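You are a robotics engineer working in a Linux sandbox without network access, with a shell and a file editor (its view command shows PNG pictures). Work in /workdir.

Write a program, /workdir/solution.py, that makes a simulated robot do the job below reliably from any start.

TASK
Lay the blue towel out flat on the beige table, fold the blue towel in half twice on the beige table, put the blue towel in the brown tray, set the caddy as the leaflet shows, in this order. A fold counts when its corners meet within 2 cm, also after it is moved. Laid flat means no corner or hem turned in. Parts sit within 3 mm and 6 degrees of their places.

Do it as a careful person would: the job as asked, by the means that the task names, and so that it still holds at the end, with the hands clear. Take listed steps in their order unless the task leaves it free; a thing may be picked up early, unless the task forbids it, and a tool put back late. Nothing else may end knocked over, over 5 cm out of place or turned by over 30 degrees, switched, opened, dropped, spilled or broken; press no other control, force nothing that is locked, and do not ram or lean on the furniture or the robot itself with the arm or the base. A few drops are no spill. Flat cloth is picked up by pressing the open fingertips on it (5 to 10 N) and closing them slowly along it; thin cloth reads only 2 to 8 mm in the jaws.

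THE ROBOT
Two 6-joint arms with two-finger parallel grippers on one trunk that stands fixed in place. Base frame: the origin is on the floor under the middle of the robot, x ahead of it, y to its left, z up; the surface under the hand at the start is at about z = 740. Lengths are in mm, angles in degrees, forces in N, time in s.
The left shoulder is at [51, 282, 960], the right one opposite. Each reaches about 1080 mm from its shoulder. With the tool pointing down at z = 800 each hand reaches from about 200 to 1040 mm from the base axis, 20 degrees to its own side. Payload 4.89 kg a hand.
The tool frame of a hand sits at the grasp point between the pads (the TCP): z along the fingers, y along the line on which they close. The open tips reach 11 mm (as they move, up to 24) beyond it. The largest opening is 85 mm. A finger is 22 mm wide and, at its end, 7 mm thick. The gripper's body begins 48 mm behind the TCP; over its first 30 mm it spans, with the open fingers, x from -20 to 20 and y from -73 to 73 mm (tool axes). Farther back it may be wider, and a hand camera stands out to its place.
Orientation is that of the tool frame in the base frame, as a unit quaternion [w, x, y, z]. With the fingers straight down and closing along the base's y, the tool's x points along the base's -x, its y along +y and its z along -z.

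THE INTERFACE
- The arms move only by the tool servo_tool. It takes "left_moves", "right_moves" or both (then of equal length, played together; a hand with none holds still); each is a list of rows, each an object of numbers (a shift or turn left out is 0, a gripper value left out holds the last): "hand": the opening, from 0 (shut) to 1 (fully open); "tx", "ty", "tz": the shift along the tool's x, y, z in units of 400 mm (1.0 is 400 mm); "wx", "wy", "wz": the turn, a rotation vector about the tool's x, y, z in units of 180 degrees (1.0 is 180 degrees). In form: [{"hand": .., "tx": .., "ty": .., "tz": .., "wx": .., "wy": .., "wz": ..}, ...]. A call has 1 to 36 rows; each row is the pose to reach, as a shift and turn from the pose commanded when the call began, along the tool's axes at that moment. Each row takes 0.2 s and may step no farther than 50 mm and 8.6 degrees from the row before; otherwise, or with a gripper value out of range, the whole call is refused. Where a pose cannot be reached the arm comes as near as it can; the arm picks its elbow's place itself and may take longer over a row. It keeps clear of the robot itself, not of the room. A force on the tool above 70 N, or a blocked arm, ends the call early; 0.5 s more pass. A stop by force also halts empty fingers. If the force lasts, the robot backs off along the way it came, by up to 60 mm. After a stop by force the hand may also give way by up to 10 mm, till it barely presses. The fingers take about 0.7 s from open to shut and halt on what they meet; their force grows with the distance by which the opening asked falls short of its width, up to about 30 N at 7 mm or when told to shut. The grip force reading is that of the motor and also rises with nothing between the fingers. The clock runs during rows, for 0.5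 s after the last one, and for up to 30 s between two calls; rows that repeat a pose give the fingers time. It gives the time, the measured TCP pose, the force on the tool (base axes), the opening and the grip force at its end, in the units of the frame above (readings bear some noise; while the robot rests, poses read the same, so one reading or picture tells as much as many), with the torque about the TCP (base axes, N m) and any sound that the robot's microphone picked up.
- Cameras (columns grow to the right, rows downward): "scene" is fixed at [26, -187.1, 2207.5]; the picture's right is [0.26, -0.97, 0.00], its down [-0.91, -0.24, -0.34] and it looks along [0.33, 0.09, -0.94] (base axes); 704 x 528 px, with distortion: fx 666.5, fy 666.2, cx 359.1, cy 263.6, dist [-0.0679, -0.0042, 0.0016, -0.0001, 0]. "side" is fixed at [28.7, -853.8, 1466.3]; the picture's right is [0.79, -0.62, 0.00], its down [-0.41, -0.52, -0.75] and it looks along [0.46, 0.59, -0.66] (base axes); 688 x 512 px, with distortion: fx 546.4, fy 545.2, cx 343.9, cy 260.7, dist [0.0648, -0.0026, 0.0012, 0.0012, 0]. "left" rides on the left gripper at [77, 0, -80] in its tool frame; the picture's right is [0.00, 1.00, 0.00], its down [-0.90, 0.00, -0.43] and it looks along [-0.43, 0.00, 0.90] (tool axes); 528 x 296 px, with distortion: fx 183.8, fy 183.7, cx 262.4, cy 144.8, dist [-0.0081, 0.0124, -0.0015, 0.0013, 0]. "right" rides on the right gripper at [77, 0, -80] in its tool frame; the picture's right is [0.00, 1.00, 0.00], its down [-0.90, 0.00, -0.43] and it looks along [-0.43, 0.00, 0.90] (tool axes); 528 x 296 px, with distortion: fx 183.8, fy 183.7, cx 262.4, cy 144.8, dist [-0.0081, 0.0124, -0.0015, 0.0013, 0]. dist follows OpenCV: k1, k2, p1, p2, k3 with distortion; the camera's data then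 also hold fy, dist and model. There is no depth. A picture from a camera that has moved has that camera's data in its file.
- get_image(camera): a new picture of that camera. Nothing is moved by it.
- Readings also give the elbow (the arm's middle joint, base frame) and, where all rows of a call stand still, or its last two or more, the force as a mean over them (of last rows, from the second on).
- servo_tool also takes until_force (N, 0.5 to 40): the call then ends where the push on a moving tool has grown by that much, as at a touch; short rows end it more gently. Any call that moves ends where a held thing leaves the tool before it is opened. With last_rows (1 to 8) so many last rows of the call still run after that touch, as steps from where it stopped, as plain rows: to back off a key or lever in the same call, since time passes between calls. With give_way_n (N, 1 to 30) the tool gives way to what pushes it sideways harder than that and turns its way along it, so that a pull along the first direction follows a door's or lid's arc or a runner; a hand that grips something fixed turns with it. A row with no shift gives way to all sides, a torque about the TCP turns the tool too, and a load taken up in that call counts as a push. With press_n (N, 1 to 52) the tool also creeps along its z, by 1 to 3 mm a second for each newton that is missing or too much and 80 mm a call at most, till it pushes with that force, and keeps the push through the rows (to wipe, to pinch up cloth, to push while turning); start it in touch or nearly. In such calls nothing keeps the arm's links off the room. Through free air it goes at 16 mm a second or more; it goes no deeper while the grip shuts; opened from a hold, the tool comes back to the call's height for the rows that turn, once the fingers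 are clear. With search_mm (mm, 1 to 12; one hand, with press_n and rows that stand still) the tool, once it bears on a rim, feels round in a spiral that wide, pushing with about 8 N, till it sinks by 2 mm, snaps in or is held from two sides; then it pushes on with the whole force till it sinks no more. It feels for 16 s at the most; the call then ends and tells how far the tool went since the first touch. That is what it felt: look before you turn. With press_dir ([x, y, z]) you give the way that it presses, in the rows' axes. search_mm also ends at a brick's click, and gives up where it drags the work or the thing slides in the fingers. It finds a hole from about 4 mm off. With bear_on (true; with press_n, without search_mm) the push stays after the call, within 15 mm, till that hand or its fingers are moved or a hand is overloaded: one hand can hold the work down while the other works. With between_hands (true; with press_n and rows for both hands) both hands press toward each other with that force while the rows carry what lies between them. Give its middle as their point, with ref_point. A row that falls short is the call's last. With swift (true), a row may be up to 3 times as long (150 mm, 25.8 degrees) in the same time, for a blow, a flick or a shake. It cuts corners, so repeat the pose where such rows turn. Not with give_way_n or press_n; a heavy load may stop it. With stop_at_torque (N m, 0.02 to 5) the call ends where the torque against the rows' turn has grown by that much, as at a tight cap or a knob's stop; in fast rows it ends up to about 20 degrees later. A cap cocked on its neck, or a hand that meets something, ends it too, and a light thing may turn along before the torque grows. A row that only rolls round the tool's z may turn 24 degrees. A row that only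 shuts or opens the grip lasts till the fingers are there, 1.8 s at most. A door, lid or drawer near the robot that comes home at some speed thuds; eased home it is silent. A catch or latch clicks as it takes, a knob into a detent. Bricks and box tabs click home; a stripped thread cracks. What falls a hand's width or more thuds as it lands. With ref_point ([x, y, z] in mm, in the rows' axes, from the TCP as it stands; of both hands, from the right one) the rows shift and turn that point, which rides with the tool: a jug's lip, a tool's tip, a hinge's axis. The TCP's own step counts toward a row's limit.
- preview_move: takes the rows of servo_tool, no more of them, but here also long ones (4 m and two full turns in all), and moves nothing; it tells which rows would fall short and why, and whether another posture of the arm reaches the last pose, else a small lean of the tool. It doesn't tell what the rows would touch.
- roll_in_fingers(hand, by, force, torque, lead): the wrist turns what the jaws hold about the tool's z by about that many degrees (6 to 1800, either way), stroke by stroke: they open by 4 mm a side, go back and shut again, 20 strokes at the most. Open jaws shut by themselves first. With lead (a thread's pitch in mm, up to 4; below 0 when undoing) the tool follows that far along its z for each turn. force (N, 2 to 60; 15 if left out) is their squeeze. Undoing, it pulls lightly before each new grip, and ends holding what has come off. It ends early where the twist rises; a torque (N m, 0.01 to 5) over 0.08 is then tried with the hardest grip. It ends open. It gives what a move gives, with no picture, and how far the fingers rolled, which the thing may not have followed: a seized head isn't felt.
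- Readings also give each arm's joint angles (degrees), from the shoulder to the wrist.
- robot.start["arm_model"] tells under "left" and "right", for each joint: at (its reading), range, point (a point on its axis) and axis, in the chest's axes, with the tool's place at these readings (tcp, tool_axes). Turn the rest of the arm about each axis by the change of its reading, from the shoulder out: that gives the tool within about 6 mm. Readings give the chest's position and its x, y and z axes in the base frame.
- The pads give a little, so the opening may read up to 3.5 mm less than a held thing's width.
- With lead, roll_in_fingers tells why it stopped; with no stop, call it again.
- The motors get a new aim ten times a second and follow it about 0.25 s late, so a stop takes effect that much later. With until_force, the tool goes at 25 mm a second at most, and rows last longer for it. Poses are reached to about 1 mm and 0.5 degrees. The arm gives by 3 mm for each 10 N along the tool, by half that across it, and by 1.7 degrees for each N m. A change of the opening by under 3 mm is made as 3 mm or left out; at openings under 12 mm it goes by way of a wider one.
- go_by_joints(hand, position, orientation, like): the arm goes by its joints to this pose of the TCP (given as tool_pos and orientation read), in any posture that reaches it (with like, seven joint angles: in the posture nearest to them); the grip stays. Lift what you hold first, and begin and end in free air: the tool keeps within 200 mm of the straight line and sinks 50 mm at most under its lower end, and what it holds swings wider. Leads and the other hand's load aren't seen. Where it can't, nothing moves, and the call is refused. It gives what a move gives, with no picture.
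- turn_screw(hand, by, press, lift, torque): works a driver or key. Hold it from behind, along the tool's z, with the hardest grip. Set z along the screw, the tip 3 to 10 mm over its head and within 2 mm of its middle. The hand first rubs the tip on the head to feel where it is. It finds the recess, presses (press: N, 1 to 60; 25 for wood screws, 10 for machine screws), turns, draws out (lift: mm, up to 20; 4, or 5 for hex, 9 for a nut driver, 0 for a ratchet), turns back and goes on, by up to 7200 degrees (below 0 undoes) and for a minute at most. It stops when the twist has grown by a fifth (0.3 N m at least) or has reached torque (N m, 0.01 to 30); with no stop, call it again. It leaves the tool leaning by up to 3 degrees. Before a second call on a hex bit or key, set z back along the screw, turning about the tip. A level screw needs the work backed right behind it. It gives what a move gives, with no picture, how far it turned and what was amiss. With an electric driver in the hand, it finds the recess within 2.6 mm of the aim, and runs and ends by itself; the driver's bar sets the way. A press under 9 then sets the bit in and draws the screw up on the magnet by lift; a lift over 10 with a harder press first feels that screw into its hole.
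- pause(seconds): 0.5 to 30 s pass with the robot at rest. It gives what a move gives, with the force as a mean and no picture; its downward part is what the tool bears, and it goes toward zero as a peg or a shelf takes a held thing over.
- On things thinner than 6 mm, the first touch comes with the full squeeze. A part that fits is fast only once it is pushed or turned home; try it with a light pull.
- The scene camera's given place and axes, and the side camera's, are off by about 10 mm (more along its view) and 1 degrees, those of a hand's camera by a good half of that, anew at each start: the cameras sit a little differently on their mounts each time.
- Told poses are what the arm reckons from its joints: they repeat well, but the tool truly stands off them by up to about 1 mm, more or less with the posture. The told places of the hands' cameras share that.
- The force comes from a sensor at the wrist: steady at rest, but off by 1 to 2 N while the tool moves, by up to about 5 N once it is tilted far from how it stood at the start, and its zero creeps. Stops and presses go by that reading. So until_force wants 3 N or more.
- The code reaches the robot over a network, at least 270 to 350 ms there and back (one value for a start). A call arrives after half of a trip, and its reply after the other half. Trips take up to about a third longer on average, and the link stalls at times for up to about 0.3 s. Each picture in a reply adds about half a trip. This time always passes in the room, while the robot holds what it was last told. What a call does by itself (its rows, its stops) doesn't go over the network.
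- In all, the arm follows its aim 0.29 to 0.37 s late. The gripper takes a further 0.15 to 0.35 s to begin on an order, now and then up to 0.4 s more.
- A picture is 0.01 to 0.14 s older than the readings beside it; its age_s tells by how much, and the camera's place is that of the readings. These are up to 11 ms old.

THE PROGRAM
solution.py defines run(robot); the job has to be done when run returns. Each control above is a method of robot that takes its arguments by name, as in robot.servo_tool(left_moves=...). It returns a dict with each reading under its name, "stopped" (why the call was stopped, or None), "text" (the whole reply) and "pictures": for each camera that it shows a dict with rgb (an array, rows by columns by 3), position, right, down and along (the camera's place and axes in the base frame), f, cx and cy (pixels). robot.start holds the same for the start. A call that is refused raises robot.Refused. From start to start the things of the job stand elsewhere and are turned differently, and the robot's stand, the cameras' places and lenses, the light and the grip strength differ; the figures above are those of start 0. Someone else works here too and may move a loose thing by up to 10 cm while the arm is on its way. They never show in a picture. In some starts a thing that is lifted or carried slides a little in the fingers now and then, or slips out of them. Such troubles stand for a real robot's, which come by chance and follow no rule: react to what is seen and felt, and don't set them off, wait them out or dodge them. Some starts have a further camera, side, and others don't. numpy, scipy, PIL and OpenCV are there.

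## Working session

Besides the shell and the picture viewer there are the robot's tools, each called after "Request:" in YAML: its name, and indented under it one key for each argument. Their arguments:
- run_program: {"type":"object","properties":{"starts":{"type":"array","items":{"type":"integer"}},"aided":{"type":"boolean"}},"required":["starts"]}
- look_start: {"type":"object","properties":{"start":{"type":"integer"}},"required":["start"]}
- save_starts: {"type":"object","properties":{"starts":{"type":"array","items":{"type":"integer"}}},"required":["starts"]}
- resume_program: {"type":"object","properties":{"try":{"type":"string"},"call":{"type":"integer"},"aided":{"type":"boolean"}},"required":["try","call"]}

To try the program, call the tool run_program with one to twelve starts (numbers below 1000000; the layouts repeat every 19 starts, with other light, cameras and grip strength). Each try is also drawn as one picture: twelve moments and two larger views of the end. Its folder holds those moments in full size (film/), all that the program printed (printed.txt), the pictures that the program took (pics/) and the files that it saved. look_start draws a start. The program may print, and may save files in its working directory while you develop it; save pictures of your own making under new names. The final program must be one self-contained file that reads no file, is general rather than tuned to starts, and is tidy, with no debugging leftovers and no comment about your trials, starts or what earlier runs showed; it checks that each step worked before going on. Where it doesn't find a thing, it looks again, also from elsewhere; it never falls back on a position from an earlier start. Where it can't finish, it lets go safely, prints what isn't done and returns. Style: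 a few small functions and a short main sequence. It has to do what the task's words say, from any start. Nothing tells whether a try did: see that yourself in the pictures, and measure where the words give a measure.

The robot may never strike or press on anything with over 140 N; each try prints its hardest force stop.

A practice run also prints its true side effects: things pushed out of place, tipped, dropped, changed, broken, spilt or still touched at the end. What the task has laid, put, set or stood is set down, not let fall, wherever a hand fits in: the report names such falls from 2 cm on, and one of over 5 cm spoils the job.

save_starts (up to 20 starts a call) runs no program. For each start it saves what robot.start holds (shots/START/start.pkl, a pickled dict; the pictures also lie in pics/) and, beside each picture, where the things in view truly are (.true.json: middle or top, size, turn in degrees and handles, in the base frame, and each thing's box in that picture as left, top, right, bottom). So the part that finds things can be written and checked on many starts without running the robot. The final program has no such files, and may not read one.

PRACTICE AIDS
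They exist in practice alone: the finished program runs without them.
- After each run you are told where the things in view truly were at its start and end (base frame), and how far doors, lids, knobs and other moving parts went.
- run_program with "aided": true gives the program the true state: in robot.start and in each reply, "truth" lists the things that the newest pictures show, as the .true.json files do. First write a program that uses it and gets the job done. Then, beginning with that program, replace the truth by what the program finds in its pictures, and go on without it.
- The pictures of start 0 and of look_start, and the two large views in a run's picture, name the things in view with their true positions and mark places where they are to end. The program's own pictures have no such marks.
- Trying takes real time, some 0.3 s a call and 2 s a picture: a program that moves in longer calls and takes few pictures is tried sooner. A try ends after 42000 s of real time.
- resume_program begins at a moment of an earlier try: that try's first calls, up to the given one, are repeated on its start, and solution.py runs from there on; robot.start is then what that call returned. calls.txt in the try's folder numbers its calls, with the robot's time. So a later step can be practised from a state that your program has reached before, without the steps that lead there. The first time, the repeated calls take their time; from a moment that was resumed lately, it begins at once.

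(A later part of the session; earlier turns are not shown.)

```bash
cd /workdir && cat src/base.py src/view.py src/shapes.py
```

```text
import contextlib
import copy
import itertools
import math
from collections import namedtuple

import cv2
import numpy as np
from scipy import ndimage, optimize
from scipy.spatial.transform import Rotation

HANDS = ("left", "right")
SIDE = {"left": 1, "right": -1}
OTHER = {"left": "right", "right": "left"}
ARM_BASE = {"left": np.array([60.0, 420.0]), "right": np.array([60.0, -420.0])}
UP = np.array([0.0, 0.0, 1.0])
TABLE_Z = 740.0
OPEN = 85.0
NEAREST = 285.0


class Trouble(Exception):
    """A step that could not be done."""


# ---------------------------------------------------------------- geometry

def size(v):
    return float(np.linalg.norm(v))


def unit(v):
    return np.asarray(v, float) / max(size(v), 1e-9)


def at(xy, z):
    return np.array([xy[0], xy[1], z], float)


def lifted(places, z):
    return np.concatenate([places, np.full_like(places[..., :1], z)], -1)


def heading(v):
    return math.degrees(math.atan2(v[1], v[0]))


def along(angle):
    return np.array([math.cos(math.radians(angle)), math.sin(math.radians(angle))])


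def across(v):
    return np.array([-v[1], v[0]])


def wrap(angle, period=360.0):
    return (angle + period / 2) % period - period / 2


def rotation(degrees):
    return Rotation.from_rotvec(np.radians(degrees)).as_matrix()


def tool_axes(yaw, lean):
    """Fingers down, turned by yaw, then swung so that the tips lean along the level vector lean (degrees)."""
    return rotation([lean[1], -lean[0], 0]) @ rotation(UP * yaw) @ np.diag([-1.0, 1.0, -1.0])


def tip_reach(width):
    """How far the fingertips stand beyond the TCP at this opening."""
    return 24.0 - 57.15 + math.sqrt(57.15 ** 2 - (width / 2 - 5.5) ** 2)


def bearing(hand, point):
    return heading(np.asarray(point[:2]) - ARM_BASE[hand])


def distance(hand, point):
    return size(np.asarray(point[:2]) - ARM_BASE[hand])


def reaches(hand, pos, lean):
    """Whether the wrist is then neither too near the arm's base nor too far from the shoulder."""
    wrist = pos - 242 * tool_axes(0, lean)[:, 2]
    cos, sin = along(lean @ along(bearing(hand, wrist)))
    out = math.sqrt(max(distance(hand, wrist) ** 2 - 127 ** 2, 0)) - 100 * cos
    return distance(hand, wrist) >= NEAREST - 3 and math.hypot(out, wrist[2] - 100 * sin - 960) < 795


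def lean_to_reach(hand, pos, lean):
    """The lean nearest to the wished one with which the arm reaches this point."""
    leans = (lean + along(bearing(hand, pos)) * extra for extra in sorted(range(-45, 76), key=abs))
    return next((other for other in leans if reaches(hand, pos, other)), lean)


# ---------------------------------------------------------------- motion

Pose = namedtuple("Pose", "pos yaw lean width", defaults=(None,) * 4)


def upright(place, z, yaw=None, width=None):
    return Pose(at(place, z), yaw, np.zeros(2), width)


class Rig:
    """The robot, moved by poses in the base frame. A pose's fields left as None keep their value."""

    def __init__(self, robot):
        self.robot = robot
        self.state = dict(robot.start)
        self.aim = {h: Pose(yaw=0.0, width=OPEN) for h in HANDS}
        self.aim = {h: self.commanded(h) for h in HANDS}

    def position(self, hand):
        return np.array(self.state[hand + "_tool_pos"], float)

    def axes(self, hand):
        return Rotation.from_quat(np.roll(self.state[hand + "_orientation"], -1)).as_matrix()

    def width(self, hand):
        return self.state[hand + "_gripper_width"]

    def force(self, hand):
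        return np.array(self.state[hand + "_contact_force"], float)

    def commanded(self, hand):
        """The pose that the motors aim at: the measured one, less what the arm gives under load."""
        axes, last = self.axes(hand), self.aim[hand]
        push = axes.T @ self.force(hand)
        give = axes @ (push * (0.15, 0.15, 0.3)) * (size(push) > 3)
        lean = unit(axes[:2, 2]) * math.degrees(math.atan2(size(axes[:2, 2]), -axes[2, 2]))
        yaw = heading(rotation([-lean[1], lean[0], 0]) @ -axes[:, 0])
        return Pose(self.position(hand) - give, last.yaw + wrap(yaw - last.yaw), lean, last.width)

    def legs(self, hand, poses):
        chain = [self.aim[hand]]
        for pose in poses:
            full = Pose(*(old if new is None else np.array(new, float) for old, new in zip(chain[-1], pose)))
            chain.append(full if pose.pos is None else full._replace(lean=lean_to_reach(hand, full.pos, full.lean)))
        return list(zip(chain, chain[1:]))

    def rows(self, hand, steps):
        origin, axes = self.commanded(hand).pos, self.axes(hand)
        rows = []
        for step in steps:
            shift = axes.T @ (step.pos - origin) / 400
            spin = Rotation.from_matrix(axes.T @ tool_axes(step.yaw, step.lean)).as_rotvec() / math.pi
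            values = [*shift, *spin, np.clip(step.width / OPEN, 0, 1)]
            rows.append(dict(zip(("tx", "ty", "tz", "wx", "wy", "wz", "hand"), map(float, values))))
        return rows

    def move(self, paths, speed=210.0, jaw_speed=500.0, hold=0, **options):
        """Take the hands through their lists of poses together. Returns why they fell short, or None."""
        legs = {h: self.legs(h, poses) for h, poses in paths.items()}
        counts = [max(row_count(a, b, speed, jaw_speed) for a, b in group) for group in zip(*legs.values())]
        steps = {h: [Pose(*(x + (y - x) * k / n for x, y in zip(a, b))) for (a, b), n in zip(legs[h], counts) for k in range(1, n + 1)]
                 for h in legs}
        for first in range(0, sum(counts) + hold, 36):
            part = {h: (s + s[-1:] * hold)[first:first + 36] for h, s in steps.items()}
            self.state.update(self.robot.servo_tool(**{h + "_moves": self.rows(h, s) for h, s in part.items()}, **options))
            why = self.settle({h: s[-1] for h, s in part.items()}, "press_n" in options)
            if why:
                return why
        return None

    def settle(self, goals, pressed):
        """Note where the hands stand after a call, and tell why if that is not at their goals."""
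        why = self.state["stopped"]
        for hand in HANDS:
            goal = self.aim[hand] = goals.get(hand, self.aim[hand])
            true = self.commanded(hand)
            short = size(true.pos - goal.pos) > 7 or size([true.yaw - goal.yaw, *(true.lean - goal.lean)]) > 3
            if short or hand in goals and (pressed or self.state["stopped"]):
                self.aim[hand] = true._replace(yaw=wrap(true.yaw))
            if short and hand in goals and not pressed:
                why = why or f"the {hand} arm fell short"
        return why

    def reach(self, paths, **options):
        """Move through free air, where falling short is a trouble."""
        why = self.move(paths, **options)
        if why:
            raise Trouble(why)

    def go(self, hand, pos=None, yaw=None, lean=None, width=None, **options):
        return self.move({hand: [Pose(pos, yaw, lean, width)]}, **options)

    def picture(self, camera):
        self.state.update(self.robot.get_image(camera=camera))
        return self.state["pictures"][camera]


def row_count(a, b, speed, jaw_speed):
    swing = size([b.yaw - a.yaw, size(b.lean - a.lean)])
    return max(1, math.ceil(max(size(b.pos - a.pos) / speed, swing / 36, abs(b.width - a.width) / jaw_speed) / 0.2 - 1e-6))


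# ---------------------------------------------------------------- pictures

# Colours as log(red / green) and log(blue / green), counted from the table's own beige.
TINTS = [("beige", 0, 0), ("white", -0.055, 0.10), ("white", -0.09, 0.19), ("teal", -0.24, 0.11), ("teal", -0.45, 0.16),
         ("brown", 0.21, -0.14), ("brown", 0.18, 0), ("pink", 0.18, 0.19), ("blue", -0.30, 0.40), ("blue", -0.55, 0.58)]


def tint_and_light(rgb):
    light = np.log(cv2.GaussianBlur(rgb.astype(np.float32), (0, 0), 0.8) + 2)
    return light[..., ::2] - light[..., 1:2], light.max(-1)


def table_tint(rgb):
    """The tint that a camera gives the table. Of an overview's large, even patches, the table is the yellowest."""
    tint, light = tint_and_light(rgb)
    counts = ndimage.gaussian_filter(np.histogram2d(*tint.reshape(-1, 2).T, 100, [(-0.5, 0.5)] * 2, weights=np.exp(light).ravel())[0], 1)
    peaks = np.argwhere((counts == ndimage.maximum_filter(counts, 9)) & (counts > 0.15 * counts.max())) / 100 - 0.495
    return min(peaks, key=lambda peak: 1.6 * abs(peak[0] + 0.45 * peak[1]) + peak[1])


def paint(rgb, beige):
    """A mask for each colour of the job's things. The blur round teal and blue things doesn't count as white."""
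    tint, light = tint_and_light(rgb)
    gaps = np.abs(tint - beige).max(-1)
    table = gaps <= max(0.03, np.percentile(gaps, 1))
    tint -= tint[table].mean(0)
    nearest = np.argmin([(tint[..., 0] - a) ** 2 + (tint[..., 1] - b) ** 2 for _, a, b in TINTS], 0)
    shade = light - np.median(light[table])
    masks = {name: np.isin(nearest, [k for k, t in enumerate(TINTS) if t[0] == name]) for name, _, _ in TINTS}
    masks = {name: mask & (shade > (-0.9 if name in ("beige", "white", "pink") else -1.7)) for name, mask in masks.items()}
    masks["white"] &= ~ndimage.binary_dilation(ndimage.binary_opening(masks["teal"] | masks["blue"]), iterations=3)
    return masks


class Chart:
    """A level square of the room as a picture: rows run along x, columns along y."""

    def __init__(self, centre, half, step):
        self.corner, self.step = np.asarray(centre[:2], float) - half, step
        self.grid = self.place(np.moveaxis(np.indices((int(2 * half / step) + 1,) * 2), 0, -1))

    def place(self, cells):
        return self.corner + np.asarray(cells) * self.step

    def cell(self, places):
        return (np.asarray(places)[..., :2] - self.corner) / self.step

    def read(self, image, places):
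        return sample(image, self.cell(places)[..., ::-1])

    def outline(self, mask):
        rims = cv2.findContours(mask.astype(np.uint8), cv2.RETR_EXTERNAL, cv2.CHAIN_APPROX_NONE)[0]
        return self.place(max(rims, key=len)[:, 0, ::-1])


def sample(image, pixels):
    """The image's values at these (column, row) places; 0 outside it."""
    return ndimage.map_coordinates(image, np.moveaxis(pixels, -1, 0)[::-1], output=float, order=1)


class View:
    """A picture with its camera, to go between pixels and the base frame. For a hand's camera, jaws is the opening."""

    def __init__(self, picture, beige=None, jaws=None):
        self.rgb = picture["rgb"]
        self.beige = table_tint(self.rgb) if beige is None else beige
        self.masks, self.distances = paint(self.rgb, self.beige), {}
        self.clear = np.pad(np.ones(np.subtract(self.rgb.shape[:2], 6), np.float32), 3)
        if jaws is not None:
            finger = int(268 - 0.62 * jaws)
            self.clear[160:, :finger] = self.clear[160:, -finger:] = self.clear[280:] = 0
        self.origin = np.array(picture["position"], float)
        self.axes = Rotation.from_matrix(np.array([picture[k] for k in ("right", "down", "along")]).T).as_matrix()
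        self.lens = np.array([[picture["f"], 0, picture["cx"]], [0, picture.get("fy", picture["f"]), picture["cy"]], [0, 0, 1.0]])
        self.dist = np.array(picture.get("dist", np.zeros(5)), float)

    def mounted(self, error):
        """This view with the camera shifted (mm) and turned (degrees) along its own axes."""
        view = copy.copy(self)
        view.origin, view.axes = self.origin + self.axes @ error[:3], self.axes @ rotation(error[3:])
        return view

    def pixels(self, points):
        q = (np.asarray(points, float) - self.origin) @ self.axes
        depth = np.maximum(q[..., 2], 1e-3)
        x, y = np.clip(q[..., 0] / depth, -1.8, 1.8), np.clip(q[..., 1] / depth, -1.8, 1.8)
        k1, k2, p1, p2, k3 = self.dist
        r2 = x * x + y * y
        radial = 1 + r2 * (k1 + r2 * (k2 + r2 * k3))
        u = x * radial + 2 * p1 * x * y + p2 * (r2 + 2 * x * x)
        v = y * radial + p1 * (r2 + 2 * y * y) + 2 * p2 * x * y
        return np.stack([u, v], -1) * np.diag(self.lens)[:2] + self.lens[:2, 2]

    def rays(self, pixels):
        flat = cv2.undistortPoints(np.asarray(pixels, float).reshape(-1, 1, 2), self.lens, self.dist)[:, 0]
        rays = np.c_[flat, np.ones(len(flat))] @ self.axes.T
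        return rays / np.linalg.norm(rays, axis=1, keepdims=True)

    def on_level(self, pixels, z):
        rays = self.rays(pixels)
        return (self.origin + rays * ((z - self.origin[2]) / np.minimum(rays[:, 2:], -0.01)))[:, :2]

    def plan(self, image, chart, z):
        """What this image shows of the chart's places at height z."""
        return sample(image * self.clear, self.pixels(lifted(chart.grid, z)))

    def edges(self, colour):
        """Each pixel's distance from the patches of this colour, below 0 within them."""
        if colour not in self.distances:
            mask = ndimage.binary_fill_holes(cv2.medianBlur(self.masks[colour].astype(np.uint8), 3))
            signed = np.where(mask, 0.5 - ndimage.distance_transform_edt(mask), ndimage.distance_transform_edt(~mask) - 0.5)
            self.distances[colour] = cv2.GaussianBlur(signed, (0, 0), 0.8)
        return self.distances[colour]


# ---------------------------------------------------------------- rigid things

def ring(length, width, radius, z):
    """A rounded rectangle at height z, its length along x."""
    angles = np.radians(np.arange(4)[:, None] * 90 + np.linspace(0, 90, 9))
    corners = np.array([(1, 1), (-1, 1), (-1, -1), (1, -1)])[:, None] * (length / 2 - radius, width / 2 - radius)
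    return lifted((corners + radius * np.stack([np.cos(angles), np.sin(angles)], -1)).reshape(-1, 2), z)


class Shape:
    """A thing's colour and its hull, as rings (length, width, corner radius, height) above its foot."""

    def __init__(self, name, colour, *rings):
        self.name, self.colour = name, colour
        self.points = np.concatenate([ring(*r) for r in rings])
        self.length, self.width, _, self.height = np.max(rings, 0)
        self.round = self.length == self.width


MUG = Shape("mug", "white", (54, 54, 27, 2), (56, 56, 28, 20), (56, 56, 28, 88))
JAR = Shape("bud jar", "teal", (45, 45, 22.5, 2), (48, 48, 24, 40), (48, 48, 24, 70))
LID = Shape("jar lid", "brown", (48, 48, 24, 7), (48, 48, 24, 12.5), (15, 15, 7.5, 29))
DISH = Shape("soap dish", "white", (85, 55, 17, 4), (88, 58, 19, 22))
SOAP = Shape("soap", "pink", (63, 33, 12, 0), (73, 43, 18, 7), (73, 43, 18, 20), (63, 33, 12, 24))
CADDY = Shape("caddy", "brown", (234, 110, 1, 0), (234, 110, 1, 18))
TRAY = Shape("tray", "brown", (310, 220, 10, 5), (310, 220, 10, 35))
MUG_SEAT, JAR_SEAT, DISH_SEAT = 77.5, 0.0, -77.0
RIM = 100


def posed(points, pose, foot):
    cos, sin = along(pose[2])
    return points @ np.array([[cos, sin, 0], [-sin, cos, 0], [0, 0, 1]]) + at(pose, foot)


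def silhouette(view, shape, pose, foot):
    """The points of a shape that make its outline in this view, as far as the view is clear."""
    pixels = view.pixels(posed(shape.points, pose, foot))
    hull = cv2.convexHull(pixels.astype(np.float32), returnPoints=False)[:, 0]
    hull = np.r_[hull, hull[0]]
    run = np.r_[0, np.cumsum(np.linalg.norm(np.diff(pixels[hull], axis=0), axis=1))]
    points = np.stack([np.interp(np.linspace(0, run[-1], RIM, endpoint=False), run, c) for c in shape.points[hull].T], -1)
    return points[sample(view.clear, view.pixels(posed(points, pose, foot))) > 0.99]


def misfit(view, shape, points, pose, foot):
    """By how many pixels these outline points miss the edge of the thing's colour; pose[3] allows for blur."""
    return sample(view.edges(shape.colour), view.pixels(posed(points, pose, foot))) - pose[3]


def best_fit(residuals_for, values):
    """Robust least squares from coarse to fine; the outlines are renewed for each round."""
    for scale in (4.0, 1.5, 0.7):
        values = optimize.least_squares(residuals_for(values), values, loss="cauchy", f_scale=scale, max_nfev=25, xtol=1e-5).x
    return values


def fit(view, shape, guess, foot):
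    """The pose (x, y, turn) near the guess that suits the picture best, and the blur that goes with it."""
    def residuals_for(start):
        points = silhouette(view, shape, start, foot)
        return lambda pose: np.r_[(pose - [*start[:3], 0]) * (0.02, 0.02, 0.02, 0.8), misfit(view, shape, points, pose, foot)]
    return best_fit(residuals_for, np.array([*guess[:3], 0.0]))


def agreement(view, shape, pose, foot):
    """The share of the thing's outline that the view bears out."""
    gaps = misfit(view, shape, silhouette(view, shape, pose, foot), pose, foot)
    inside = covered(view, shape, pose, foot) * view.clear > 0
    likely = abs(pose[3]) < 2.5 and np.sum(view.masks[shape.colour] & inside) > 0.25 * inside.sum()
    return np.sum(np.abs(gaps) < 1.2) / RIM * likely


def covered(view, shape, pose, foot):
    """The pixels that a thing would cover."""
    hull = cv2.convexHull(view.pixels(posed(shape.points, pose, foot)).round().astype(np.int32))
    return cv2.fillConvexPoly(np.zeros(view.clear.shape, np.uint8), hull, 1)


def blobs(view, shape, foot):
    """Rough poses of the patches that have the thing's colour and about its size."""
    labels = ndimage.label(view.edges(shape.colour) < -1)[0]
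    for label in np.flatnonzero(np.bincount(labels.ravel())[1:] > 30) + 1:
        pixels = np.argwhere(labels == label)[:, ::-1]
        middle, sides, turn = cv2.minAreaRect(view.on_level(pixels, foot + shape.height / 2).astype(np.float32))
        guess = np.array([*middle, turn + 90 * (sides[0] < sides[1])])
        if 0.4 < len(pixels) / (covered(view, shape, guess, foot).sum() + 1) < 1.6:
            yield guess


def spot(views, shape, near, within, foot=TABLE_Z, least=0.65):
    """Search views for a thing near a pose. Returns its pose, or None."""
    poses = [fit(view, shape, guess, foot) for view in views for guess in [near, *blobs(view, shape, foot)]
             if size(guess[:2] - near[:2]) < within]
    shares = [sorted(agreement(view, shape, pose, foot) for view in views)[-3:] for pose in poses]
    best = np.argmax(np.sum(shares, 1))
    spot.share = shares[best]
    if max(shares[best]) < least:
        return None
    return at(poses[best], near[2] + wrap(poses[best][2] - near[2], 180))


def is_gone(view, shape, pose, foot):
    """Whether bare table shows where the thing should be."""
    inside = cv2.erode(covered(view, shape, pose, foot), np.ones((5, 5))) * view.clear > 0
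    return np.sum(inside & view.masks["beige"]) > 0.2 * inside.sum()


def facing_the_mug(view, caddy):
    """The caddy's pose with its x toward the mug's recess: the rims of the recesses are dark."""
    def rim_light(pose):
        rim = ring(DISH.width, DISH.length, 19, CADDY.height) + (DISH_SEAT, 0, 0)
        light = view.rgb.mean(-1)
        return np.mean(sample(ndimage.grey_opening(-light, 9) + light, view.pixels(posed(rim, pose, TABLE_Z))))
    return min((caddy, caddy + (0, 0, 180)), key=rim_light)


def mount_error(views, shape, guess):
    """How a hand camera truly sits: the shift and turn with which all its views agree on a thing. None if they don't."""
    def residuals_for(start):
        rims = [silhouette(view.mounted(start[:6]), shape, start[6:], TABLE_Z) for view in views]
        return lambda x: np.concatenate([x[:6] / (6, 6, 6, 0.6, 0.6, 0.6), (x - start) * 0.02] + [
            misfit(view.mounted(x[:6]), shape, rim, x[6:], TABLE_Z) for view, rim in zip(views, rims)])
    values = best_fit(residuals_for, np.r_[np.zeros(6), guess, 0])
    mount_error.info = np.mean(np.abs(residuals_for(values)(values)) < 1), values[9]
    return values[:6] if np.mean(np.abs(residuals_for(values)(values)) < 1) > 0.8 else None
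```

```bash
cd /workdir && cat src/room.py src/parts.py
```

```text
# ---------------------------------------------------------------- the room

TRAVEL_Z = 900.0
TOWEL_WIDTH, TOWEL_LENGTH = 270.0, 455.0
PARTS = (MUG, JAR, LID, DISH, SOAP)


def in_reach(hand, place, least=360, most=780):
    return ARM_BASE[hand] + along(bearing(hand, place)) * np.clip(distance(hand, place), least, most)


def table_corners(view):
    """The least and the greatest x and y of the table top in a view."""
    chart = Chart((700, 0), 1100, 5.0)
    top = ndimage.binary_opening(view.plan(view.masks["beige"], chart, TABLE_Z) > 0.5, iterations=4)
    labels = ndimage.label(ndimage.binary_dilation(top, iterations=10))[0]
    if top.sum() < 4000:
        raise Trouble("the table is not in view")
    return np.percentile(chart.grid[top & (labels == np.bincount(labels[top]).argmax())], [0.3, 99.7], axis=0)


class Room:
    """The robot and what it has found out about the table."""

    def __init__(self, robot):
        self.rig = Rig(robot)
        self.mounts = {hand: np.zeros(6) for hand in HANDS}
        self.poses, self.feet = {}, dict.fromkeys((CADDY, TRAY, *PARTS), TABLE_Z)
        self.table = self.zone = self.open_corner = None
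        self.beige, self.shunned = {}, []

    def look(self, hand):
        view = View(self.rig.picture(hand), self.beige.get(hand), self.rig.width(hand))
        self.beige[hand] = view.beige
        return view.mounted(self.mounts[hand])

    def travel(self, hand, place, z, yaw=None, width=None):
        """Take an empty hand over the things on the table to a new place."""
        here = self.rig.aim[hand].pos
        path = [Pose(at(here, TRAVEL_Z))] * int(here[2] < TRAVEL_Z - 10)
        path += [upright(place, max(z, TRAVEL_Z), yaw, width)] + [upright(place, z)] * int(z < TRAVEL_Z)
        self.rig.reach({hand: path}, hold=1)

    def look_from(self, hand, place, z, yaw=0.0):
        self.travel(hand, place, z, yaw, OPEN)
        return self.look(hand)

    def nearer_hand(self, *places):
        return min(HANDS, key=lambda hand: max(distance(hand, place) for place in places))

    def post(self, hand):
        """Where a hand overlooks its own side of the table."""
        return in_reach(hand, (self.table[0, 0] + 170, self.table[:, 1].mean() + SIDE[hand] * 380))

    def stand_by(self, hand):
        """Take a hand out of the other one's way."""
        place = in_reach(hand, (430, self.table[:, 1].mean() + SIDE[hand] * 530), 330)
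        if size(self.rig.aim[hand].pos - at(place, 1050)) > 20:
            self.travel(hand, place, 1050, 0.0)

    def overviews(self, hand):
        """Views of this hand's side of the table, from one place after another."""
        for shift, yaw in (((0, 0), 0), ((60, 210), 0), ((-40, -150), -30), ((100, -260), 0), ((40, 60), 30)):
            yield self.look_from(hand, in_reach(hand, self.post(hand) + np.multiply(shift, (1, SIDE[hand]))), 1100, yaw * SIDE[hand])

    def search(self, hand, shape):
        """Look for a thing all over the table."""
        views = []
        for view in self.overviews(hand):
            views.append(view)
            least = 0.85 if shape in PARTS and len(views) < 4 else 0.55
            pose = spot(views, shape, self.poses.get(shape, at(self.post(hand), 0)), 700, self.feet[shape], least)
            if pose is not None:
                return pose
        raise Trouble(f"the {shape.name} is not to be found")

    def locate(self, hand, shape, yaw, z=TRAVEL_Z):
        """Find a thing's exact pose from above it, and search for it if it is no longer there."""
        for _ in range(4):
            old = self.poses[shape]
            pose = spot([self.look_from(hand, old, z, yaw)], shape, old, 160, self.feet[shape])
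            self.poses[shape] = self.search(hand, shape) if pose is None else pose
            if pose is not None and size(pose[:2] - old[:2]) < 25:
                return pose
        raise Trouble(f"the {shape.name} is not clearly seen")

    def calibrate(self, hand, shape, z):
        """Find a thing and, by looking at it from all round, how the hand's camera sits."""
        for _ in range(3):
            pose = self.poses[shape] = self.search(hand, shape)
            views = [self.look(hand)]
            for yaw, rise, lean in ((-70, 0, 0), (-25, 110, 18), (20, 0, 0), (75, 50, 0)):
                place = pose[:2] + along(yaw) * (20 - 5 * lean)
                self.rig.move({hand: [Pose(at(place, z + rise), yaw, along(yaw) * lean)]}, hold=1)
                views.append(self.look(hand))
            error = mount_error(views, shape, pose)
            if error is not None:
                self.mounts[hand] = error
                return [view.mounted(error) for view in views]
        raise Trouble(f"the {hand} camera's views of the {shape.name} disagree")


def footprint(room, shape):
    return posed(shape.points, room.poses[shape], 0)[:, :2]


def gap_to(room, shape, place):
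    """How far a place is from a thing; below 0 within it."""
    return -cv2.pointPolygonTest(cv2.convexHull(footprint(room, shape).astype(np.float32)), tuple(map(float, place)), True)


def survey(room):
    """Find the table and everything on it, and choose where the towel is to lie."""
    room.table = table_corners(View(room.rig.picture("scene")))
    room.rig.move({hand: [Pose(at(room.rig.aim[hand].pos, 1100)), upright(room.post(hand), 1100)] for hand in HANDS})
    views = room.calibrate("right", TRAY, 990)
    room.poses[TRAY] = spot(views, TRAY, room.poses[TRAY], 50, least=0)
    room.stand_by("right")
    views = room.calibrate("left", CADDY, 910)
    room.poses[CADDY] = facing_the_mug(views[3], spot(views, CADDY, room.poses[CADDY], 50, least=0))
    views += itertools.islice(room.overviews("left"), 3)
    for shape in PARTS:
        pose = spot(views, shape, at(room.post("left"), 0), 600)
        room.poses[shape] = room.search("left", shape) if pose is None else pose
    edge = table_corners(room.look_from("left", in_reach("left", room.post("left") - (110, 60)), 1100))
    room.table[0, 0], room.table[1, 1] = edge[0, 0], edge[1, 1]
    room.zone = towel_zone(room)


def nearest_x(y, half):
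    """How near to the robot both hands get, fingers down, this far to either side of y."""
    return max(ARM_BASE[h][0] + math.sqrt(max(NEAREST ** 2 - (y + SIDE[h] * half - ARM_BASE[h][1]) ** 2, 0)) for h in HANDS)


def towel_zone(room):
    """The middle of the flat towel: between tray and caddy, and as near the robot as the arms can work."""
    y = (footprint(room, TRAY)[:, 1].max() + footprint(room, CADDY)[:, 1].min()) / 2 + 8
    return np.array([max(room.table[0, 0] + 45, nearest_x(y, 200) - 30) + TOWEL_WIDTH / 2, y])


# ---------------------------------------------------------------- the caddy's parts

# span: what the jaws close on; tips: the fingertips' height above the foot; turn: the hand's yaw from the part's
# length; side: how far to the hand's left the part's middle lies; play: how much wider the jaws open.
Grip = namedtuple("Grip", "span tips turn side play")
GRIPS = {MUG: Grip(56, 48, 0, 0, 20), JAR: Grip(48, 34, 0, 0, 20), LID: Grip(15, 15, 0, 0, 20),
         DISH: Grip(4, 13, 0, 27, 20), SOAP: Grip(73, 13, 90, 0, 12)}
SEAT_DEPTH = 10.0


def hand_place(shape, pose, yaw):
    return pose[:2] - across(along(yaw)) * GRIPS[shape].side


def hand_height(shape, foot):
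    return foot + GRIPS[shape].tips + tip_reach(GRIPS[shape].span)


def relief(room, without):
    """A chart of the table's left side, and how high things stand at and close around its places."""
    chart = Chart(room.post("left"), 600, 3.0)
    heights = np.full(chart.grid.shape[:2], TABLE_Z)
    for shape in {CADDY, *PARTS} - {without}:
        outline = cv2.convexHull(chart.cell(footprint(room, shape))[:, ::-1].round().astype(np.int32))
        heights = np.maximum(heights, cv2.fillConvexPoly(np.zeros_like(heights), outline, room.feet[shape] + shape.height))
    return chart, ndimage.grey_dilation(heights, 5)


def hand_points(shape, play):
    """The underside of fingers and knuckles, from the foot of the part between them."""
    grip = GRIPS[shape]
    jaw = (grip.span + play) / 2
    return np.concatenate([lifted(np.mgrid[-x:x:5j, -y:y:15j].reshape(2, -1).T - (0, grip.side), z)
                           for x, y, z in ((11, jaw + 8, grip.tips), (20, jaw + 33, grip.tips + 25))])


def best_yaw(room, shape, wish):
    """A yaw that suits the part, leaves the fingers room and is near the wished one."""
    pose, (chart, heights) = room.poses[shape], relief(room, shape)
    yaws = np.arange(-90, 91, 15) if shape.round else wrap(pose[2] + GRIPS[shape].turn + np.array([0, 180]))

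    def cost(yaw):
        points = posed(hand_points(shape, GRIPS[shape].play), at(pose, yaw), room.feet[shape])
        return np.sum(chart.read(heights, points) > points[:, 2]) + abs(yaw - wish) / 100
    return min((yaw for yaw in yaws if abs(yaw) <= 120), key=cost)


def pick(room, shape, wish):
    """Take a part with the left hand."""
    rig, grip = room.rig, GRIPS[shape]
    for _ in range(5):
        yaw = best_yaw(room, shape, wish)
        pose, foot = room.locate("left", shape, yaw, room.feet[shape] + shape.height + 80), room.feet[shape]
        yaw = best_yaw(room, shape, yaw)
        place = hand_place(shape, pose, yaw)
        rig.go("left", at(place, foot + shape.height + 32), yaw, np.zeros(2), grip.span + grip.play, hold=1)
        if is_gone(room.look("left"), shape, pose, foot):
            continue
        if not rig.go("left", at(place, hand_height(shape, foot)), until_force=6):
            rig.go("left", width=grip.span + 4, jaw_speed=50)
            rig.go("left", width=max(grip.span - 12, 0))
            say(rig, "grip " + shape.name, ["left"])
            if holds(rig, shape):
                return
            rig.go("left", width=grip.span + grip.play)
        say(rig, "nogrip %.1f" % hand_height(shape, foot), ["left"])
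        rig.go("left", at(place, foot + shape.height + 80))
    raise Trouble(f"the {shape.name} could not be gripped")


def holds(rig, shape):
    return max(GRIPS[shape].span - 6, 1.5) < rig.width("left") < GRIPS[shape].span + 4


def low_way(room, shape, start, end):
    """The way between two poses (x, y, yaw) that keeps a part lowest, as poses and heights of its foot."""
    chart, heights = relief(room, shape)
    body = lifted(posed(shape.points, (0, 0, GRIPS[shape].turn), 0)[:, :2], 0)
    bulk, ways = np.r_[body, body / 2, hand_points(shape, 0)], []
    for shift in itertools.product(range(-120, 121, 30), repeat=2):
        via = (start + end) / 2 + at(shift, 0)
        over_table = np.all(via[:2] > room.table[0] + 50) and np.all(via[:2] < (room.poses[CADDY][0] + 30, room.table[1, 1] - 50))
        if not any(shift) or over_table and via[1] > min(start[1], end[1]) and 330 < distance("left", via) < 880:
            poses = np.r_[np.linspace(start, via, 12, endpoint=False), np.linspace(via, end, 13)]
            points = np.array([posed(bulk, pose, 0) for pose in poses])
            feet = ndimage.maximum_filter1d((chart.read(heights, points) - points[..., 2]).max(1), 3) + 10
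            ways.append((np.sum((feet - TABLE_Z) ** 2) * (size((via - start)[:2]) + size((end - via)[:2])), poses, feet))
    return min(ways, key=lambda way: way[0])[1:]


def carry(room, shape, target, yaw):
    """Bring the held part over its target. Returns whether it arrived there in the hand."""
    rig = room.rig
    poses, feet = low_way(room, shape, held_pose(rig, shape), at(target, yaw))
    path = [Pose(at(hand_place(shape, pose, pose[2]), hand_height(shape, foot)), pose[2]) for pose, foot in zip(poses, feet)]
    print("CARRY", shape.name, poses[12], (feet - TABLE_Z).round())
    return not rig.move({"left": path}, speed=120, hold=1) and holds(rig, shape)


def held_pose(rig, shape):
    """Where the part in the left hand is, and the hand's yaw."""
    aim = rig.aim["left"]
    return at(aim.pos[:2] + across(along(aim.yaw)) * GRIPS[shape].side, aim.yaw)


def lower(room, shape, foot):
    """Lower the held part till it touches. Returns by how much its foot then stands above this height."""
    rig = room.rig
    rest = at(rig.aim["left"].pos, hand_height(shape, foot))
    rig.go("left", at(rest, min(rest[2] + 24, rig.aim["left"].pos[2])), speed=120)
    rig.go("left", rest - UP * 6, speed=20, until_force=4)
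    say(rig, "down %.1f" % (rig.position("left")[2] - rest[2]), ["left"])
    return rig.position("left")[2] - rest[2]


def insert(room, shape, foot):
    """Lower the held part into its seat, and feel for that if it stops on the rim. Returns whether it is in."""
    rig, gap = room.rig, lower(room, shape, foot)
    if 3.5 < gap < SEAT_DEPTH + 4 and shape is not SOAP:
        rig.go("left", hold=2, press_n=8, search_mm=5)
        gap = rig.position("left")[2] - hand_height(shape, foot)
        say(rig, "sought %.1f" % gap, ["left"])
        print(rig.state["text"].split("\n")[0][:300])
    return abs(gap) < 3.5


def release(room, shape, pose, foot):
    rig = room.rig
    rig.go("left", width=min(GRIPS[shape].span + 12, OPEN), jaw_speed=60, hold=1)
    rig.go("left", at(rig.aim["left"].pos, max(foot + shape.height + 80, rig.aim["left"].pos[2])), speed=150)
    room.poses[shape], room.feet[shape] = pose, foot


def set_down(room, shape, pose, yaw):
    """Stand the held part on the table; if it has left the hand, note where that was."""
    if holds(room.rig, shape) and carry(room, shape, pose, yaw):
        lower(room, shape, TABLE_Z)
    release(room, shape, at(held_pose(room.rig, shape), pose[2]), TABLE_Z)


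def zone_border(room, shape):
    """The least y at which a part is out of the way of the towel and of the hands that work on it."""
    return room.zone[1] + (355 if shape.height > 40 else 325)


def parking_place(room, shape):
    """The roomiest spot of bare table beyond the towel's zone that the left arm reaches well."""
    view = next(room.overviews("left"))
    chart = Chart(room.post("left"), 400, 5.0)
    bare = view.plan(view.masks["beige"], chart, TABLE_Z) > 0.5
    x, y = np.moveaxis(chart.grid, -1, 0)
    gaps = ndimage.distance_transform_edt(bare | (y < zone_border(room, shape) - 20)) * chart.step
    reach = np.linalg.norm(chart.grid - ARM_BASE["left"], axis=-1)
    fits = (y > zone_border(room, shape) + 10 + shape.length / 2) & (x < footprint(room, CADDY)[:, 0].max()) & (reach > 310) & (reach < 850)
    merit = np.where(fits, np.minimum(gaps, 75) - np.linalg.norm(chart.grid - room.poses[shape][:2], axis=-1) / 100, 0)
    if merit.max() < shape.length / 2:
        raise Trouble(f"there is no room to put the {shape.name} aside")
    return chart.place(np.unravel_index(merit.argmax(), merit.shape))


def clear_the_zone(room):
    """Put the parts that stand in the towel's way aside."""
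    for shape in PARTS * 3:
        if footprint(room, shape)[:, 1].min() < zone_border(room, shape):
            place = parking_place(room, shape)
            pick(room, shape, 0)
            set_down(room, shape, at(place, room.poses[shape][2]), room.rig.aim["left"].yaw)


def seat(room, shape):
    """Where the leaflet puts a part: its pose, the height of its foot, and the yaw of the hand that sets it."""
    caddy, floor = room.poses[CADDY], TABLE_Z + CADDY.height - SEAT_DEPTH
    yaw = wrap(caddy[2])
    offset = {MUG: MUG_SEAT, JAR: JAR_SEAT, LID: JAR_SEAT, DISH: DISH_SEAT, SOAP: DISH_SEAT}[shape]
    foot = floor + {LID: JAR.height - 7, SOAP: 12}.get(shape, 0)
    return at(caddy[:2] + along(yaw) * offset, yaw - 90), foot, yaw - 90 * (shape is DISH)


def caddy_stands(room):
    """Whether the caddy's long sides are still where they were last seen."""
    view, old = room.look("left"), room.poses[CADDY]
    new = fit(view, CADDY, old, TABLE_Z)
    print("HOVER", new[:3] - old, agreement(view, CADDY, new, TABLE_Z))
    return agreement(view, CADDY, new, TABLE_Z) > 0.2 and abs((new[:2] - old[:2]) @ across(along(old[2]))) < 3 and abs(new[2] - old[2]) < 2


def is_seated(room, shape):
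    """Look at the caddy, and tell whether the part sits in its place."""
    room.locate("left", CADDY, 0, 940)
    target, foot, _ = seat(room, shape)
    view = room.look_from("left", target, 940, 0)
    if shape is LID:
        print("SET lid", np.mean(view.masks["brown"][covered(view, LID, target, foot) > 0]))
        return np.mean(view.masks["brown"][covered(view, LID, target, foot) > 0]) > 0.8
    pose = spot([view], shape, target, 20, foot)
    print("SET", shape.name, "off", pose is not None and (pose - target).round(1), spot.share, "target", target.round(1), truth(room.rig, TRUE[shape.name]), truth(room.rig, TRUE["caddy"]))
    return pose is not None and size((pose - target)[:2]) < 3 and (shape.round or abs(pose[2] - target[2]) < 5)


def set_part(room, shape):
    """Put a part in its place in the caddy; if it doesn't go in, stand it back and take it anew."""
    for _ in range(6):
        target, foot, yaw = seat(room, shape)
        pick(room, shape, yaw)
        origin, origin_yaw = room.poses[shape], room.rig.aim["left"].yaw
        if carry(room, shape, target, yaw) and caddy_stands(room) and insert(room, shape, foot):
            release(room, shape, target, foot)
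        else:
            set_down(room, shape, origin, origin_yaw)
        if is_seated(room, shape):
            room.poses[shape], room.feet[shape], _ = seat(room, shape)
            return
    raise Trouble(f"the {shape.name} could not be set in its place")
```

```bash
cd /workdir && cat src/cloth.py src/towel.py
```

```text
# ---------------------------------------------------------------- seeing the towel

# A pointed place of the towel's outline: where it is, which way the cloth lies, and the share of cloth around it.
Tip = namedtuple("Tip", "place inward share")


class Cloth:
    """The towel on the table, as one view shows it."""

    def __init__(self, room, view, z=TABLE_Z + 4):
        self.view, self.z, self.chart = view, z, Chart(room.zone, 620, 2.0)
        on_table = np.all((self.chart.grid > room.table[0] - 60) & (self.chart.grid < room.table[1] - 10), -1)
        labels = ndimage.label((view.plan(view.masks["blue"], self.chart, z) > 0.5) & on_table)[0]
        if np.count_nonzero(labels) < 300:
            raise Trouble("the towel is not in view")
        self.mask = ndimage.binary_fill_holes(labels == np.bincount(labels[labels > 0]).argmax())
        self.points, self.outline = self.chart.grid[self.mask], self.chart.outline(self.mask)
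        self.margin = ndimage.distance_transform_edt(view.plan(view.clear, self.chart, z) > 0.99) * self.chart.step
        self.whole = self.margin[self.mask].min() > 22
        self.middle = (self.points.min(0) + self.points.max(0)) / 2
        self.spread = len(self.points) * self.chart.step ** 2 / (TOWEL_WIDTH * TOWEL_LENGTH)

    def tips(self, bluntest=0.38):
        disc = cv2.getStructuringElement(cv2.MORPH_ELLIPSE, (27, 27))
        shares = self.chart.read(cv2.filter2D(self.mask.astype(float), -1, disc / disc.sum()), self.outline)
        shares += np.arange(len(shares)) * 1e-9
        pointed = (shares == ndimage.minimum_filter1d(shares, 41, mode="wrap")) & (shares < bluntest)
        pointed &= self.chart.read(self.margin, self.outline) > 20
        return [Tip(place, unit(self.points[np.linalg.norm(self.points - place, axis=1) < 50].mean(0) - place), share)
                for place, share in zip(self.outline[pointed], shares[pointed])]

    def tip_near(self, place):
        """The tip nearest to a place, or else the nearest place of the outline."""
        for places in ([tip.place for tip in self.tips(0.41)], self.outline):
            nearest = min(places, key=lambda other: size(other - place), default=place + 99)
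            if size(nearest - place) < 35:
                return nearest
        raise Trouble("the towel is no longer where it was")

    def box(self):
        """The corners of the least rectangle round the towel (near and far, each right and left) and its sides."""
        box = cv2.minAreaRect(self.outline.astype(np.float32))
        corners = cv2.boxPoints(box)
        right, left = (pair[pair[:, 0].argsort()] for pair in corners[corners[:, 1].argsort()].reshape(2, 2, 2))
        return np.stack([right, left], 1), np.sort(box[1]) + self.chart.step

    def fill(self):
        """The share of its box that the towel covers."""
        return self.spread * TOWEL_WIDTH * TOWEL_LENGTH / self.box()[1].prod()

    def corner(self, place, inwards):
        """The square corner that just holds the layers near a place; inwards are the two ways along its sides."""
        rim = self.outline[np.linalg.norm(self.outline - place, axis=1) < 45]
        if len(rim) < 15:
            raise Trouble("the towel shows no corner where one should be")
        return np.linalg.solve(inwards, np.percentile(rim @ np.transpose(inwards), 4, axis=0))

    def corners(self):
        """The towel's own corners, in the order of its box's."""
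        box = self.box()[0]
        return np.array([[self.corner(box[i, k], sides_from(box, i, k)) for k in (0, 1)] for i in (0, 1)])

    def edge_share(self, a, b):
        """How much of the way between two places shows a hem, as outline or as a dark line."""
        light = np.log(cv2.GaussianBlur(self.view.rgb[..., 2].astype(np.float32), (0, 0), 0.7) + 2)
        dark = self.view.plan(ndimage.grey_closing(light, 7) - light, self.chart, self.z)
        rim = ndimage.binary_dilation(self.mask, iterations=2) & ~ndimage.binary_erosion(self.mask, iterations=2)
        line = np.maximum(ndimage.maximum_filter(np.clip(dark / 0.15, 0, 1), 3) * self.mask, rim)
        s, offsets = np.linspace(0.05, 0.95, 60)[:, None, None], np.arange(-40, 41, 2.0)[:, None]
        total = np.zeros(len(offsets))
        for row in self.chart.read(line, a + (b - a) * s + across(unit(b - a)) * offsets):
            total = ndimage.maximum_filter1d(total, 3) + row
        return total.max() / len(s)


def sides_from(corners, i, k):
    """The ways from one corner along the towel's length and along its width."""
    return np.array([unit(corners[i, 1 - k] - corners[i, k]), unit(corners[1 - i, k] - corners[i, k])])


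def lookout(hand, place, z):
    """A place for the hand to look straight down from: as near this one as it reaches, else toward its own side."""
    places = np.linspace(place, (place[0] - 160, ARM_BASE[hand][1]), 13)
    return next((other for other in places if reaches(hand, at(other, z), np.zeros(2))), place)


def see_towel(room, place, z, thickness=4):
    """Look at the whole towel from above, with the other hand out of the way."""
    hand, cloth = room.nearer_hand(place), None
    room.stand_by(OTHER[hand])
    for height in (z, z + 80, 1200, 1260):
        with contextlib.suppress(Trouble):
            cloth = Cloth(room, room.look_from(hand, lookout(hand, place, height), height), TABLE_Z + thickness)
            if cloth.whole:
                break
            place = cloth.middle
    if cloth is None:
        raise Trouble("the towel is not to be found")
    return cloth


def lies_flat(cloth):
    """Whether the towel shows its full size, with all four corners and no hem turned in."""
    box, sides = cloth.box()
    gaps = [min((size(tip.place - corner) for tip in cloth.tips(0.40)), default=np.inf) for corner in box.reshape(4, 2)]
    print("FLAT?", sides, "%.3f" % cloth.spread, np.round(gaps), [round(t.share, 2) for t in cloth.tips(0.42)])
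    return cloth.spread > 0.97 and max(gaps) < 30


# ---------------------------------------------------------------- handling the towel

# How far inside the cloth's edge the inner finger stands for lifting, and the outer one outside it.
LIFT_DEPTH, OVERREACH = 42.0, 13.0
LAY_Z = TABLE_Z + 34
LAYER, MAX_TILT = 3.3, 24.0


def has_cloth(rig, hand):
    return rig.aim[hand].width < 1 and rig.width(hand) > 1.5


def haul(rig, paths, speed=150, **options):
    """Move hands that hold the towel through their lists of poses."""
    why = rig.move(paths, speed=speed, **options)
    if not all(has_cloth(rig, hand) for hand in paths):
        raise Trouble("the towel slipped out of the fingers")
    if why and "until_force" not in options:
        raise Trouble(why)


def clearance(room, place):
    """How far a place is from the tray's wall, from the other things and from the table's front edge."""
    return min(abs(gap_to(room, TRAY, place) + 4) - 4, place[0] - room.table[0, 0] + 10,
               *(gap_to(room, shape, place) for shape in (CADDY, *PARTS)))


def has_room(room, place, inward):
    """Whether the fingers get down on both sides of this place of the towel's edge."""
    return min(clearance(room, place + inward * depth) for depth in np.linspace(-OVERREACH - 4, LIFT_DEPTH + 4, 4)) > 13


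def can_pinch(room, hand, tip):
    """Whether a tip lies free, is reached with the fingers about upright, and hasn't been tried in vain."""
    swerve = lean_to_reach(hand, at(tip.place + tip.inward * 20, TABLE_Z + 20), tip.inward * 3) - tip.inward * 3
    tried = any(size(tip.place - place) < 25 for place in room.shunned)
    return has_room(room, tip.place, tip.inward) and abs(swerve @ tip.inward) < 5 and size(swerve) < 15 and not tried


def pinch_yaw(inward, turn=0.0):
    """The yaw with which the jaws close along a direction, and which allows a later turn."""
    return min(wrap(heading(inward) + np.array([90, -90])), key=lambda yaw: max(abs(yaw), abs(yaw + turn)))


def fingertip_at(hand, point, side, width, lean):
    """The pose that has the tip of the finger on this side at a point, with the fingers leaning so if they can."""
    def tcp(lean):
        return point - rotation([lean[1], -lean[0], 0]) @ at(side * width / 2, -tip_reach(width))
    lean = lean_to_reach(hand, tcp(lean), lean)
    return Pose(tcp(lean), None, lean, width)


def astride(hand, place, inward, width, thickness):
    """The pose with the inner fingertip on a place of the cloth, and the outer one on the table beside it."""
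    tilt = inward * min(math.degrees(thickness / (width + 7)), MAX_TILT)
    return fingertip_at(hand, at(place, TABLE_Z + thickness), inward, width, tilt)


def grasp_cloth(rig, hand, edge, inward, depth, layers=1):
    """Press the open fingertips down astride the cloth's edge, and draw the outer one up to the inner one."""
    first, *rest = (astride(hand, edge + inward * depth, inward, width, layers * LAYER)
                    for width in np.linspace(depth + OVERREACH, 6 + 6 * layers, 4))
    rig.reach({hand: [first._replace(pos=at(first.pos, 850)), Pose(first.pos + UP * 32)]})
    rig.go(hand, first.pos - UP * 12, speed=50, until_force=4)
    say(rig, "touch %.1f" % (rig.position(hand)[2] - first.pos[2]), [hand])
    rest = [pose._replace(pos=pose.pos + rig.aim[hand].pos - first.pos) for pose in rest]
    rig.move({hand: [*rest, Pose(width=0)]}, speed=22, press_n=7)
    rig.go(hand, rig.position(hand) + UP * 12, speed=60)
    say(rig, "shut", [hand])
    if has_cloth(rig, hand) and rig.state[hand + "_grasp_force"] < 12:
        rig.move({hand: [Pose(width=3.3), Pose(width=0)]})
        say(rig, "again", [hand])
    peek(rig, "shut", hand)
    return has_cloth(rig, hand)


def pinch(room, hand, place, inward, yaw=None, depth=LIFT_DEPTH, layers=1, find=None):
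    """Look closely at the towel's edge, and pinch it at the tip there, or at the place that find picks."""
    if not has_room(room, place, inward):
        raise Trouble("there is no room for the fingers at the towel's edge")
    for _ in range(3):
        cloth = Cloth(room, room.look_from(hand, place, TRAVEL_Z, pinch_yaw(inward) if yaw is None else yaw), TABLE_Z + layers * LAYER)
        place = find(cloth) if find else cloth.tip_near(place)
        if grasp_cloth(room.rig, hand, place, inward, depth, layers):
            return place
        let_go(room.rig, {hand: -inward / 2})
        layers += layers < 1
    room.shunned.append(place)
    raise Trouble("the fingers catch no cloth")


def let_go(rig, strokes):
    """Open the hands and stroke what they held outward, so that it falls flat."""
    rig.move({hand: [Pose(width=max(30, rig.width(hand) + 22))] for hand in strokes}, hold=1)
    rig.move({hand: [upright(rig.aim[hand].pos[:2] + way * 40, rig.aim[hand].pos[2] + rise) for rise in (12, 90)]
              for hand, way in strokes.items()}, speed=120)


def draw(room, hand, way):
    """Hoist the towel in one hand, and draw it along the table toward that hand's side through a list of (y, z)."""
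    here = room.rig.aim[hand].pos
    lane = [upright(in_reach(hand, room.zone + (-45, SIDE[hand] * y), 300, 960), z, 0) for y, z in way]
    haul(room.rig, {hand: [upright(here, max(here[2], 900)), *lane]}, speed=180)


def lay_down(room, hand):
    """Lay the towel that hangs from one hand lengthwise on the table."""
    room.stand_by(OTHER[hand])
    draw(room, hand, ((-100, 1200), (-230, 1280), (-215, 1170), (0, 1075), (140, 950), (205, LAY_Z + 35)))
    let_go(room.rig, {hand: np.zeros(2)})


def put_down(room):
    """After a mishap: bring what the hands still hold back to the table, and take them away."""
    rig = room.rig
    for hand in sorted(HANDS, key=lambda hand: rig.aim[hand].pos[2]):
        if has_cloth(rig, hand) and rig.aim[hand].pos[2] > 850 and not has_cloth(rig, OTHER[hand]):
            with contextlib.suppress(Trouble):
                lay_down(room, hand)
        rig.go(hand, width=50, hold=2)
    for hand in HANDS:
        with contextlib.suppress(Trouble):
            room.stand_by(hand)


def abreast(middle, span, way, yaws):
    """Paths for both hands, a span apart to either side of a middle, through a list of (x shift, z)."""
    return {hand: [upright(middle + (x, SIDE[hand] * span / 2), z, yaws[hand]) for x, z in way] for hand in HANDS}


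def stretch(room, yaws):
    """Raise the towel between both hands and draw it taut. Returns the hands' span."""
    rig = room.rig
    haul(rig, {hand: [upright(rig.aim[hand].pos, max(rig.aim[hand].pos[2], 850))] for hand in HANDS})
    haul(rig, abreast(room.zone, 350, [(0, 1060)], yaws))
    haul(rig, abreast(room.zone, 560, [(0, 1060)], yaws), until_force=3)
    say(rig, "taut %.0f" % size(rig.position("left") - rig.position("right")))
    peek(rig, "taut")
    return size(rig.position("left") - rig.position("right"))


def lay_out(room, yaws, way=1):
    """Lay the towel down from both hands: flat if they hold a long hem, else doubled, with its corners showing."""
    span = stretch(room, yaws)
    room.shunned.clear()
    if -115 < span - TOWEL_LENGTH < -15:
        path = [(min(way * x, 175), z) for x, z in ((-205, 1022), (-105, 972), (75, 800), (110, LAY_Z))]
        haul(room.rig, abreast(room.zone, span - 14, path, yaws))
        let_go(room.rig, {hand: unit((way, SIDE[hand] * 0.8)) for hand in HANDS})
    else:
        middle, span = room.zone + (0, 32), min(span - 40, 415)
        near = max(-110, nearest_x(middle[1], span / 2) + 25 - middle[0])
        haul(room.rig, abreast(middle, span, [(130, 1040), (100, 950), (near + 25, 810), (near, LAY_Z + 5)], yaws))
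        let_go(room.rig, {hand: along(SIDE[hand] * 90) for hand in HANDS})


def take_any_tip(room, hand, cloth, open_corner):
    """Pinch the towel at the top layers' corner if it is folded, else at a sharp tip, else where it is broadest."""
    tips = [tip for tip in cloth.tips() if can_pinch(room, hand, tip)]
    peeled = [tip for tip in tips if open_corner is not None and size(tip.place - open_corner) < 60]
    if tips:
        tip = min(peeled or tips, key=lambda tip: tip.share + SIDE[hand] * tip.place[1] / 2000)
        print("TIP", "peel" * bool(peeled), tip, len(tips))
        pinch(room, hand, tip.place, tip.inward, layers=-(cloth.spread < 0.4) if peeled else 1)
        return
    depth = ndimage.distance_transform_edt(cloth.mask)[cloth.mask] * cloth.chart.step
    _, place = max(zip(depth[::20], cloth.points[::20]), key=lambda pair: min(pair[0], clearance(room, pair[1]) - 30))
    room.travel(hand, place, TRAVEL_Z, 0)
    if not grasp_cloth(room.rig, hand, place - (0, 14), along(90), LIFT_DEPTH):
        raise Trouble("the fingers catch no cloth")


def lay_from_tip(room, cloth, open_corner):
    """Trail the towel from one hand and take its hindmost corner with the other. Returns whether both laid it down."""
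    holder = room.nearer_hand(room.zone)
    taker, side = OTHER[holder], SIDE[holder]
    take_any_tip(room, holder, cloth, open_corner)
    room.shunned.clear()
    draw(room, holder, ((-190, 1150), (-230, 1310), (-215, 1275), (255, 1085)))
    peek(room.rig, "trailed")
    trailed = Cloth(room, room.look_from(taker, room.zone + (-45, -side * 100), 950))
    tip = min(trailed.tips(), key=lambda tip: side * tip.place[1], default=None)
    print("TRAILING", tip, tip and size(tip.place - room.rig.position(holder)[:2]))
    if tip is None or size(tip.place - room.rig.position(holder)[:2]) < 210:
        lay_down(room, holder)
        return False
    pinch(room, taker, tip.place, tip.inward)
    lay_out(room, dict.fromkeys(HANDS, 0))
    return True


def long_hem(room, cloth, doubled, open_corner):
    """The two corners, right and left, of a long hem that lies on top; None if there is none to take."""
    hems = []
    for right, left in itertools.combinations(sorted(cloth.tips(0.41), key=lambda tip: tip.place[1]), 2):
        hem = left.place - right.place
        slant = abs(heading(hem) - 90)
        opens = open_corner is not None and min(size(tip.place - open_corner) for tip in (right, left)) < 60
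        if -65 < size(hem) - TOWEL_LENGTH < 25 and slant < 60 and (cloth.spread > 0.75 or doubled and slant > 19 or opens):
            shown = cloth.edge_share(right.place, left.place)
            print("HEM", right, left, round(size(hem)), round(slant), round(shown, 2), can_pinch(room, "right", right), can_pinch(room, "left", left))
            if shown > 0.5 and can_pinch(room, "right", right) and can_pinch(room, "left", left):
                merit = shown - abs(size(hem) - TOWEL_LENGTH) / 300 - right.share - left.share
                hems.append((merit, {"right": right, "left": left}))
    return max(hems, key=lambda hem: hem[0], default=(0, None))[1]


def lay_from_hem(room, cloth, hem, layers):
    """Lift the towel by the corners of a long hem, and draw it out flat behind them."""
    edge = hem["left"].place - hem["right"].place
    turn = 90 - heading(edge)
    for hand in HANDS:
        pinch(room, hand, hem[hand].place, hem[hand].inward, pinch_yaw(hem[hand].inward, turn), layers=layers)
    way = np.sign((cloth.points.mean(0) - hem["left"].place) @ across(edge))
    lay_out(room, {hand: room.rig.aim[hand].yaw + turn for hand in HANDS}, way)


def lay_flat(room):
    """Spread the towel till it is seen to lie flat and free. Returns its corners."""
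    doubled = False
    for _ in range(ATTEMPTS):
        open_corner, room.open_corner = room.open_corner, None
        try:
            cloth = see_towel(room, room.zone, 1120)
            if lies_flat(cloth) and min(clearance(room, corner) for corner in cloth.corners().reshape(4, 2)) > 3:
                return cloth.corners()
            hem, doubled = long_hem(room, cloth, doubled, open_corner), False
            if hem:
                lay_from_hem(room, cloth, hem, int(open_corner is None))
            else:
                doubled = lay_from_tip(room, cloth, open_corner)
        except Trouble:
            put_down(room)
    raise Trouble("the towel could not be laid flat")
ATTEMPTS = 20
```

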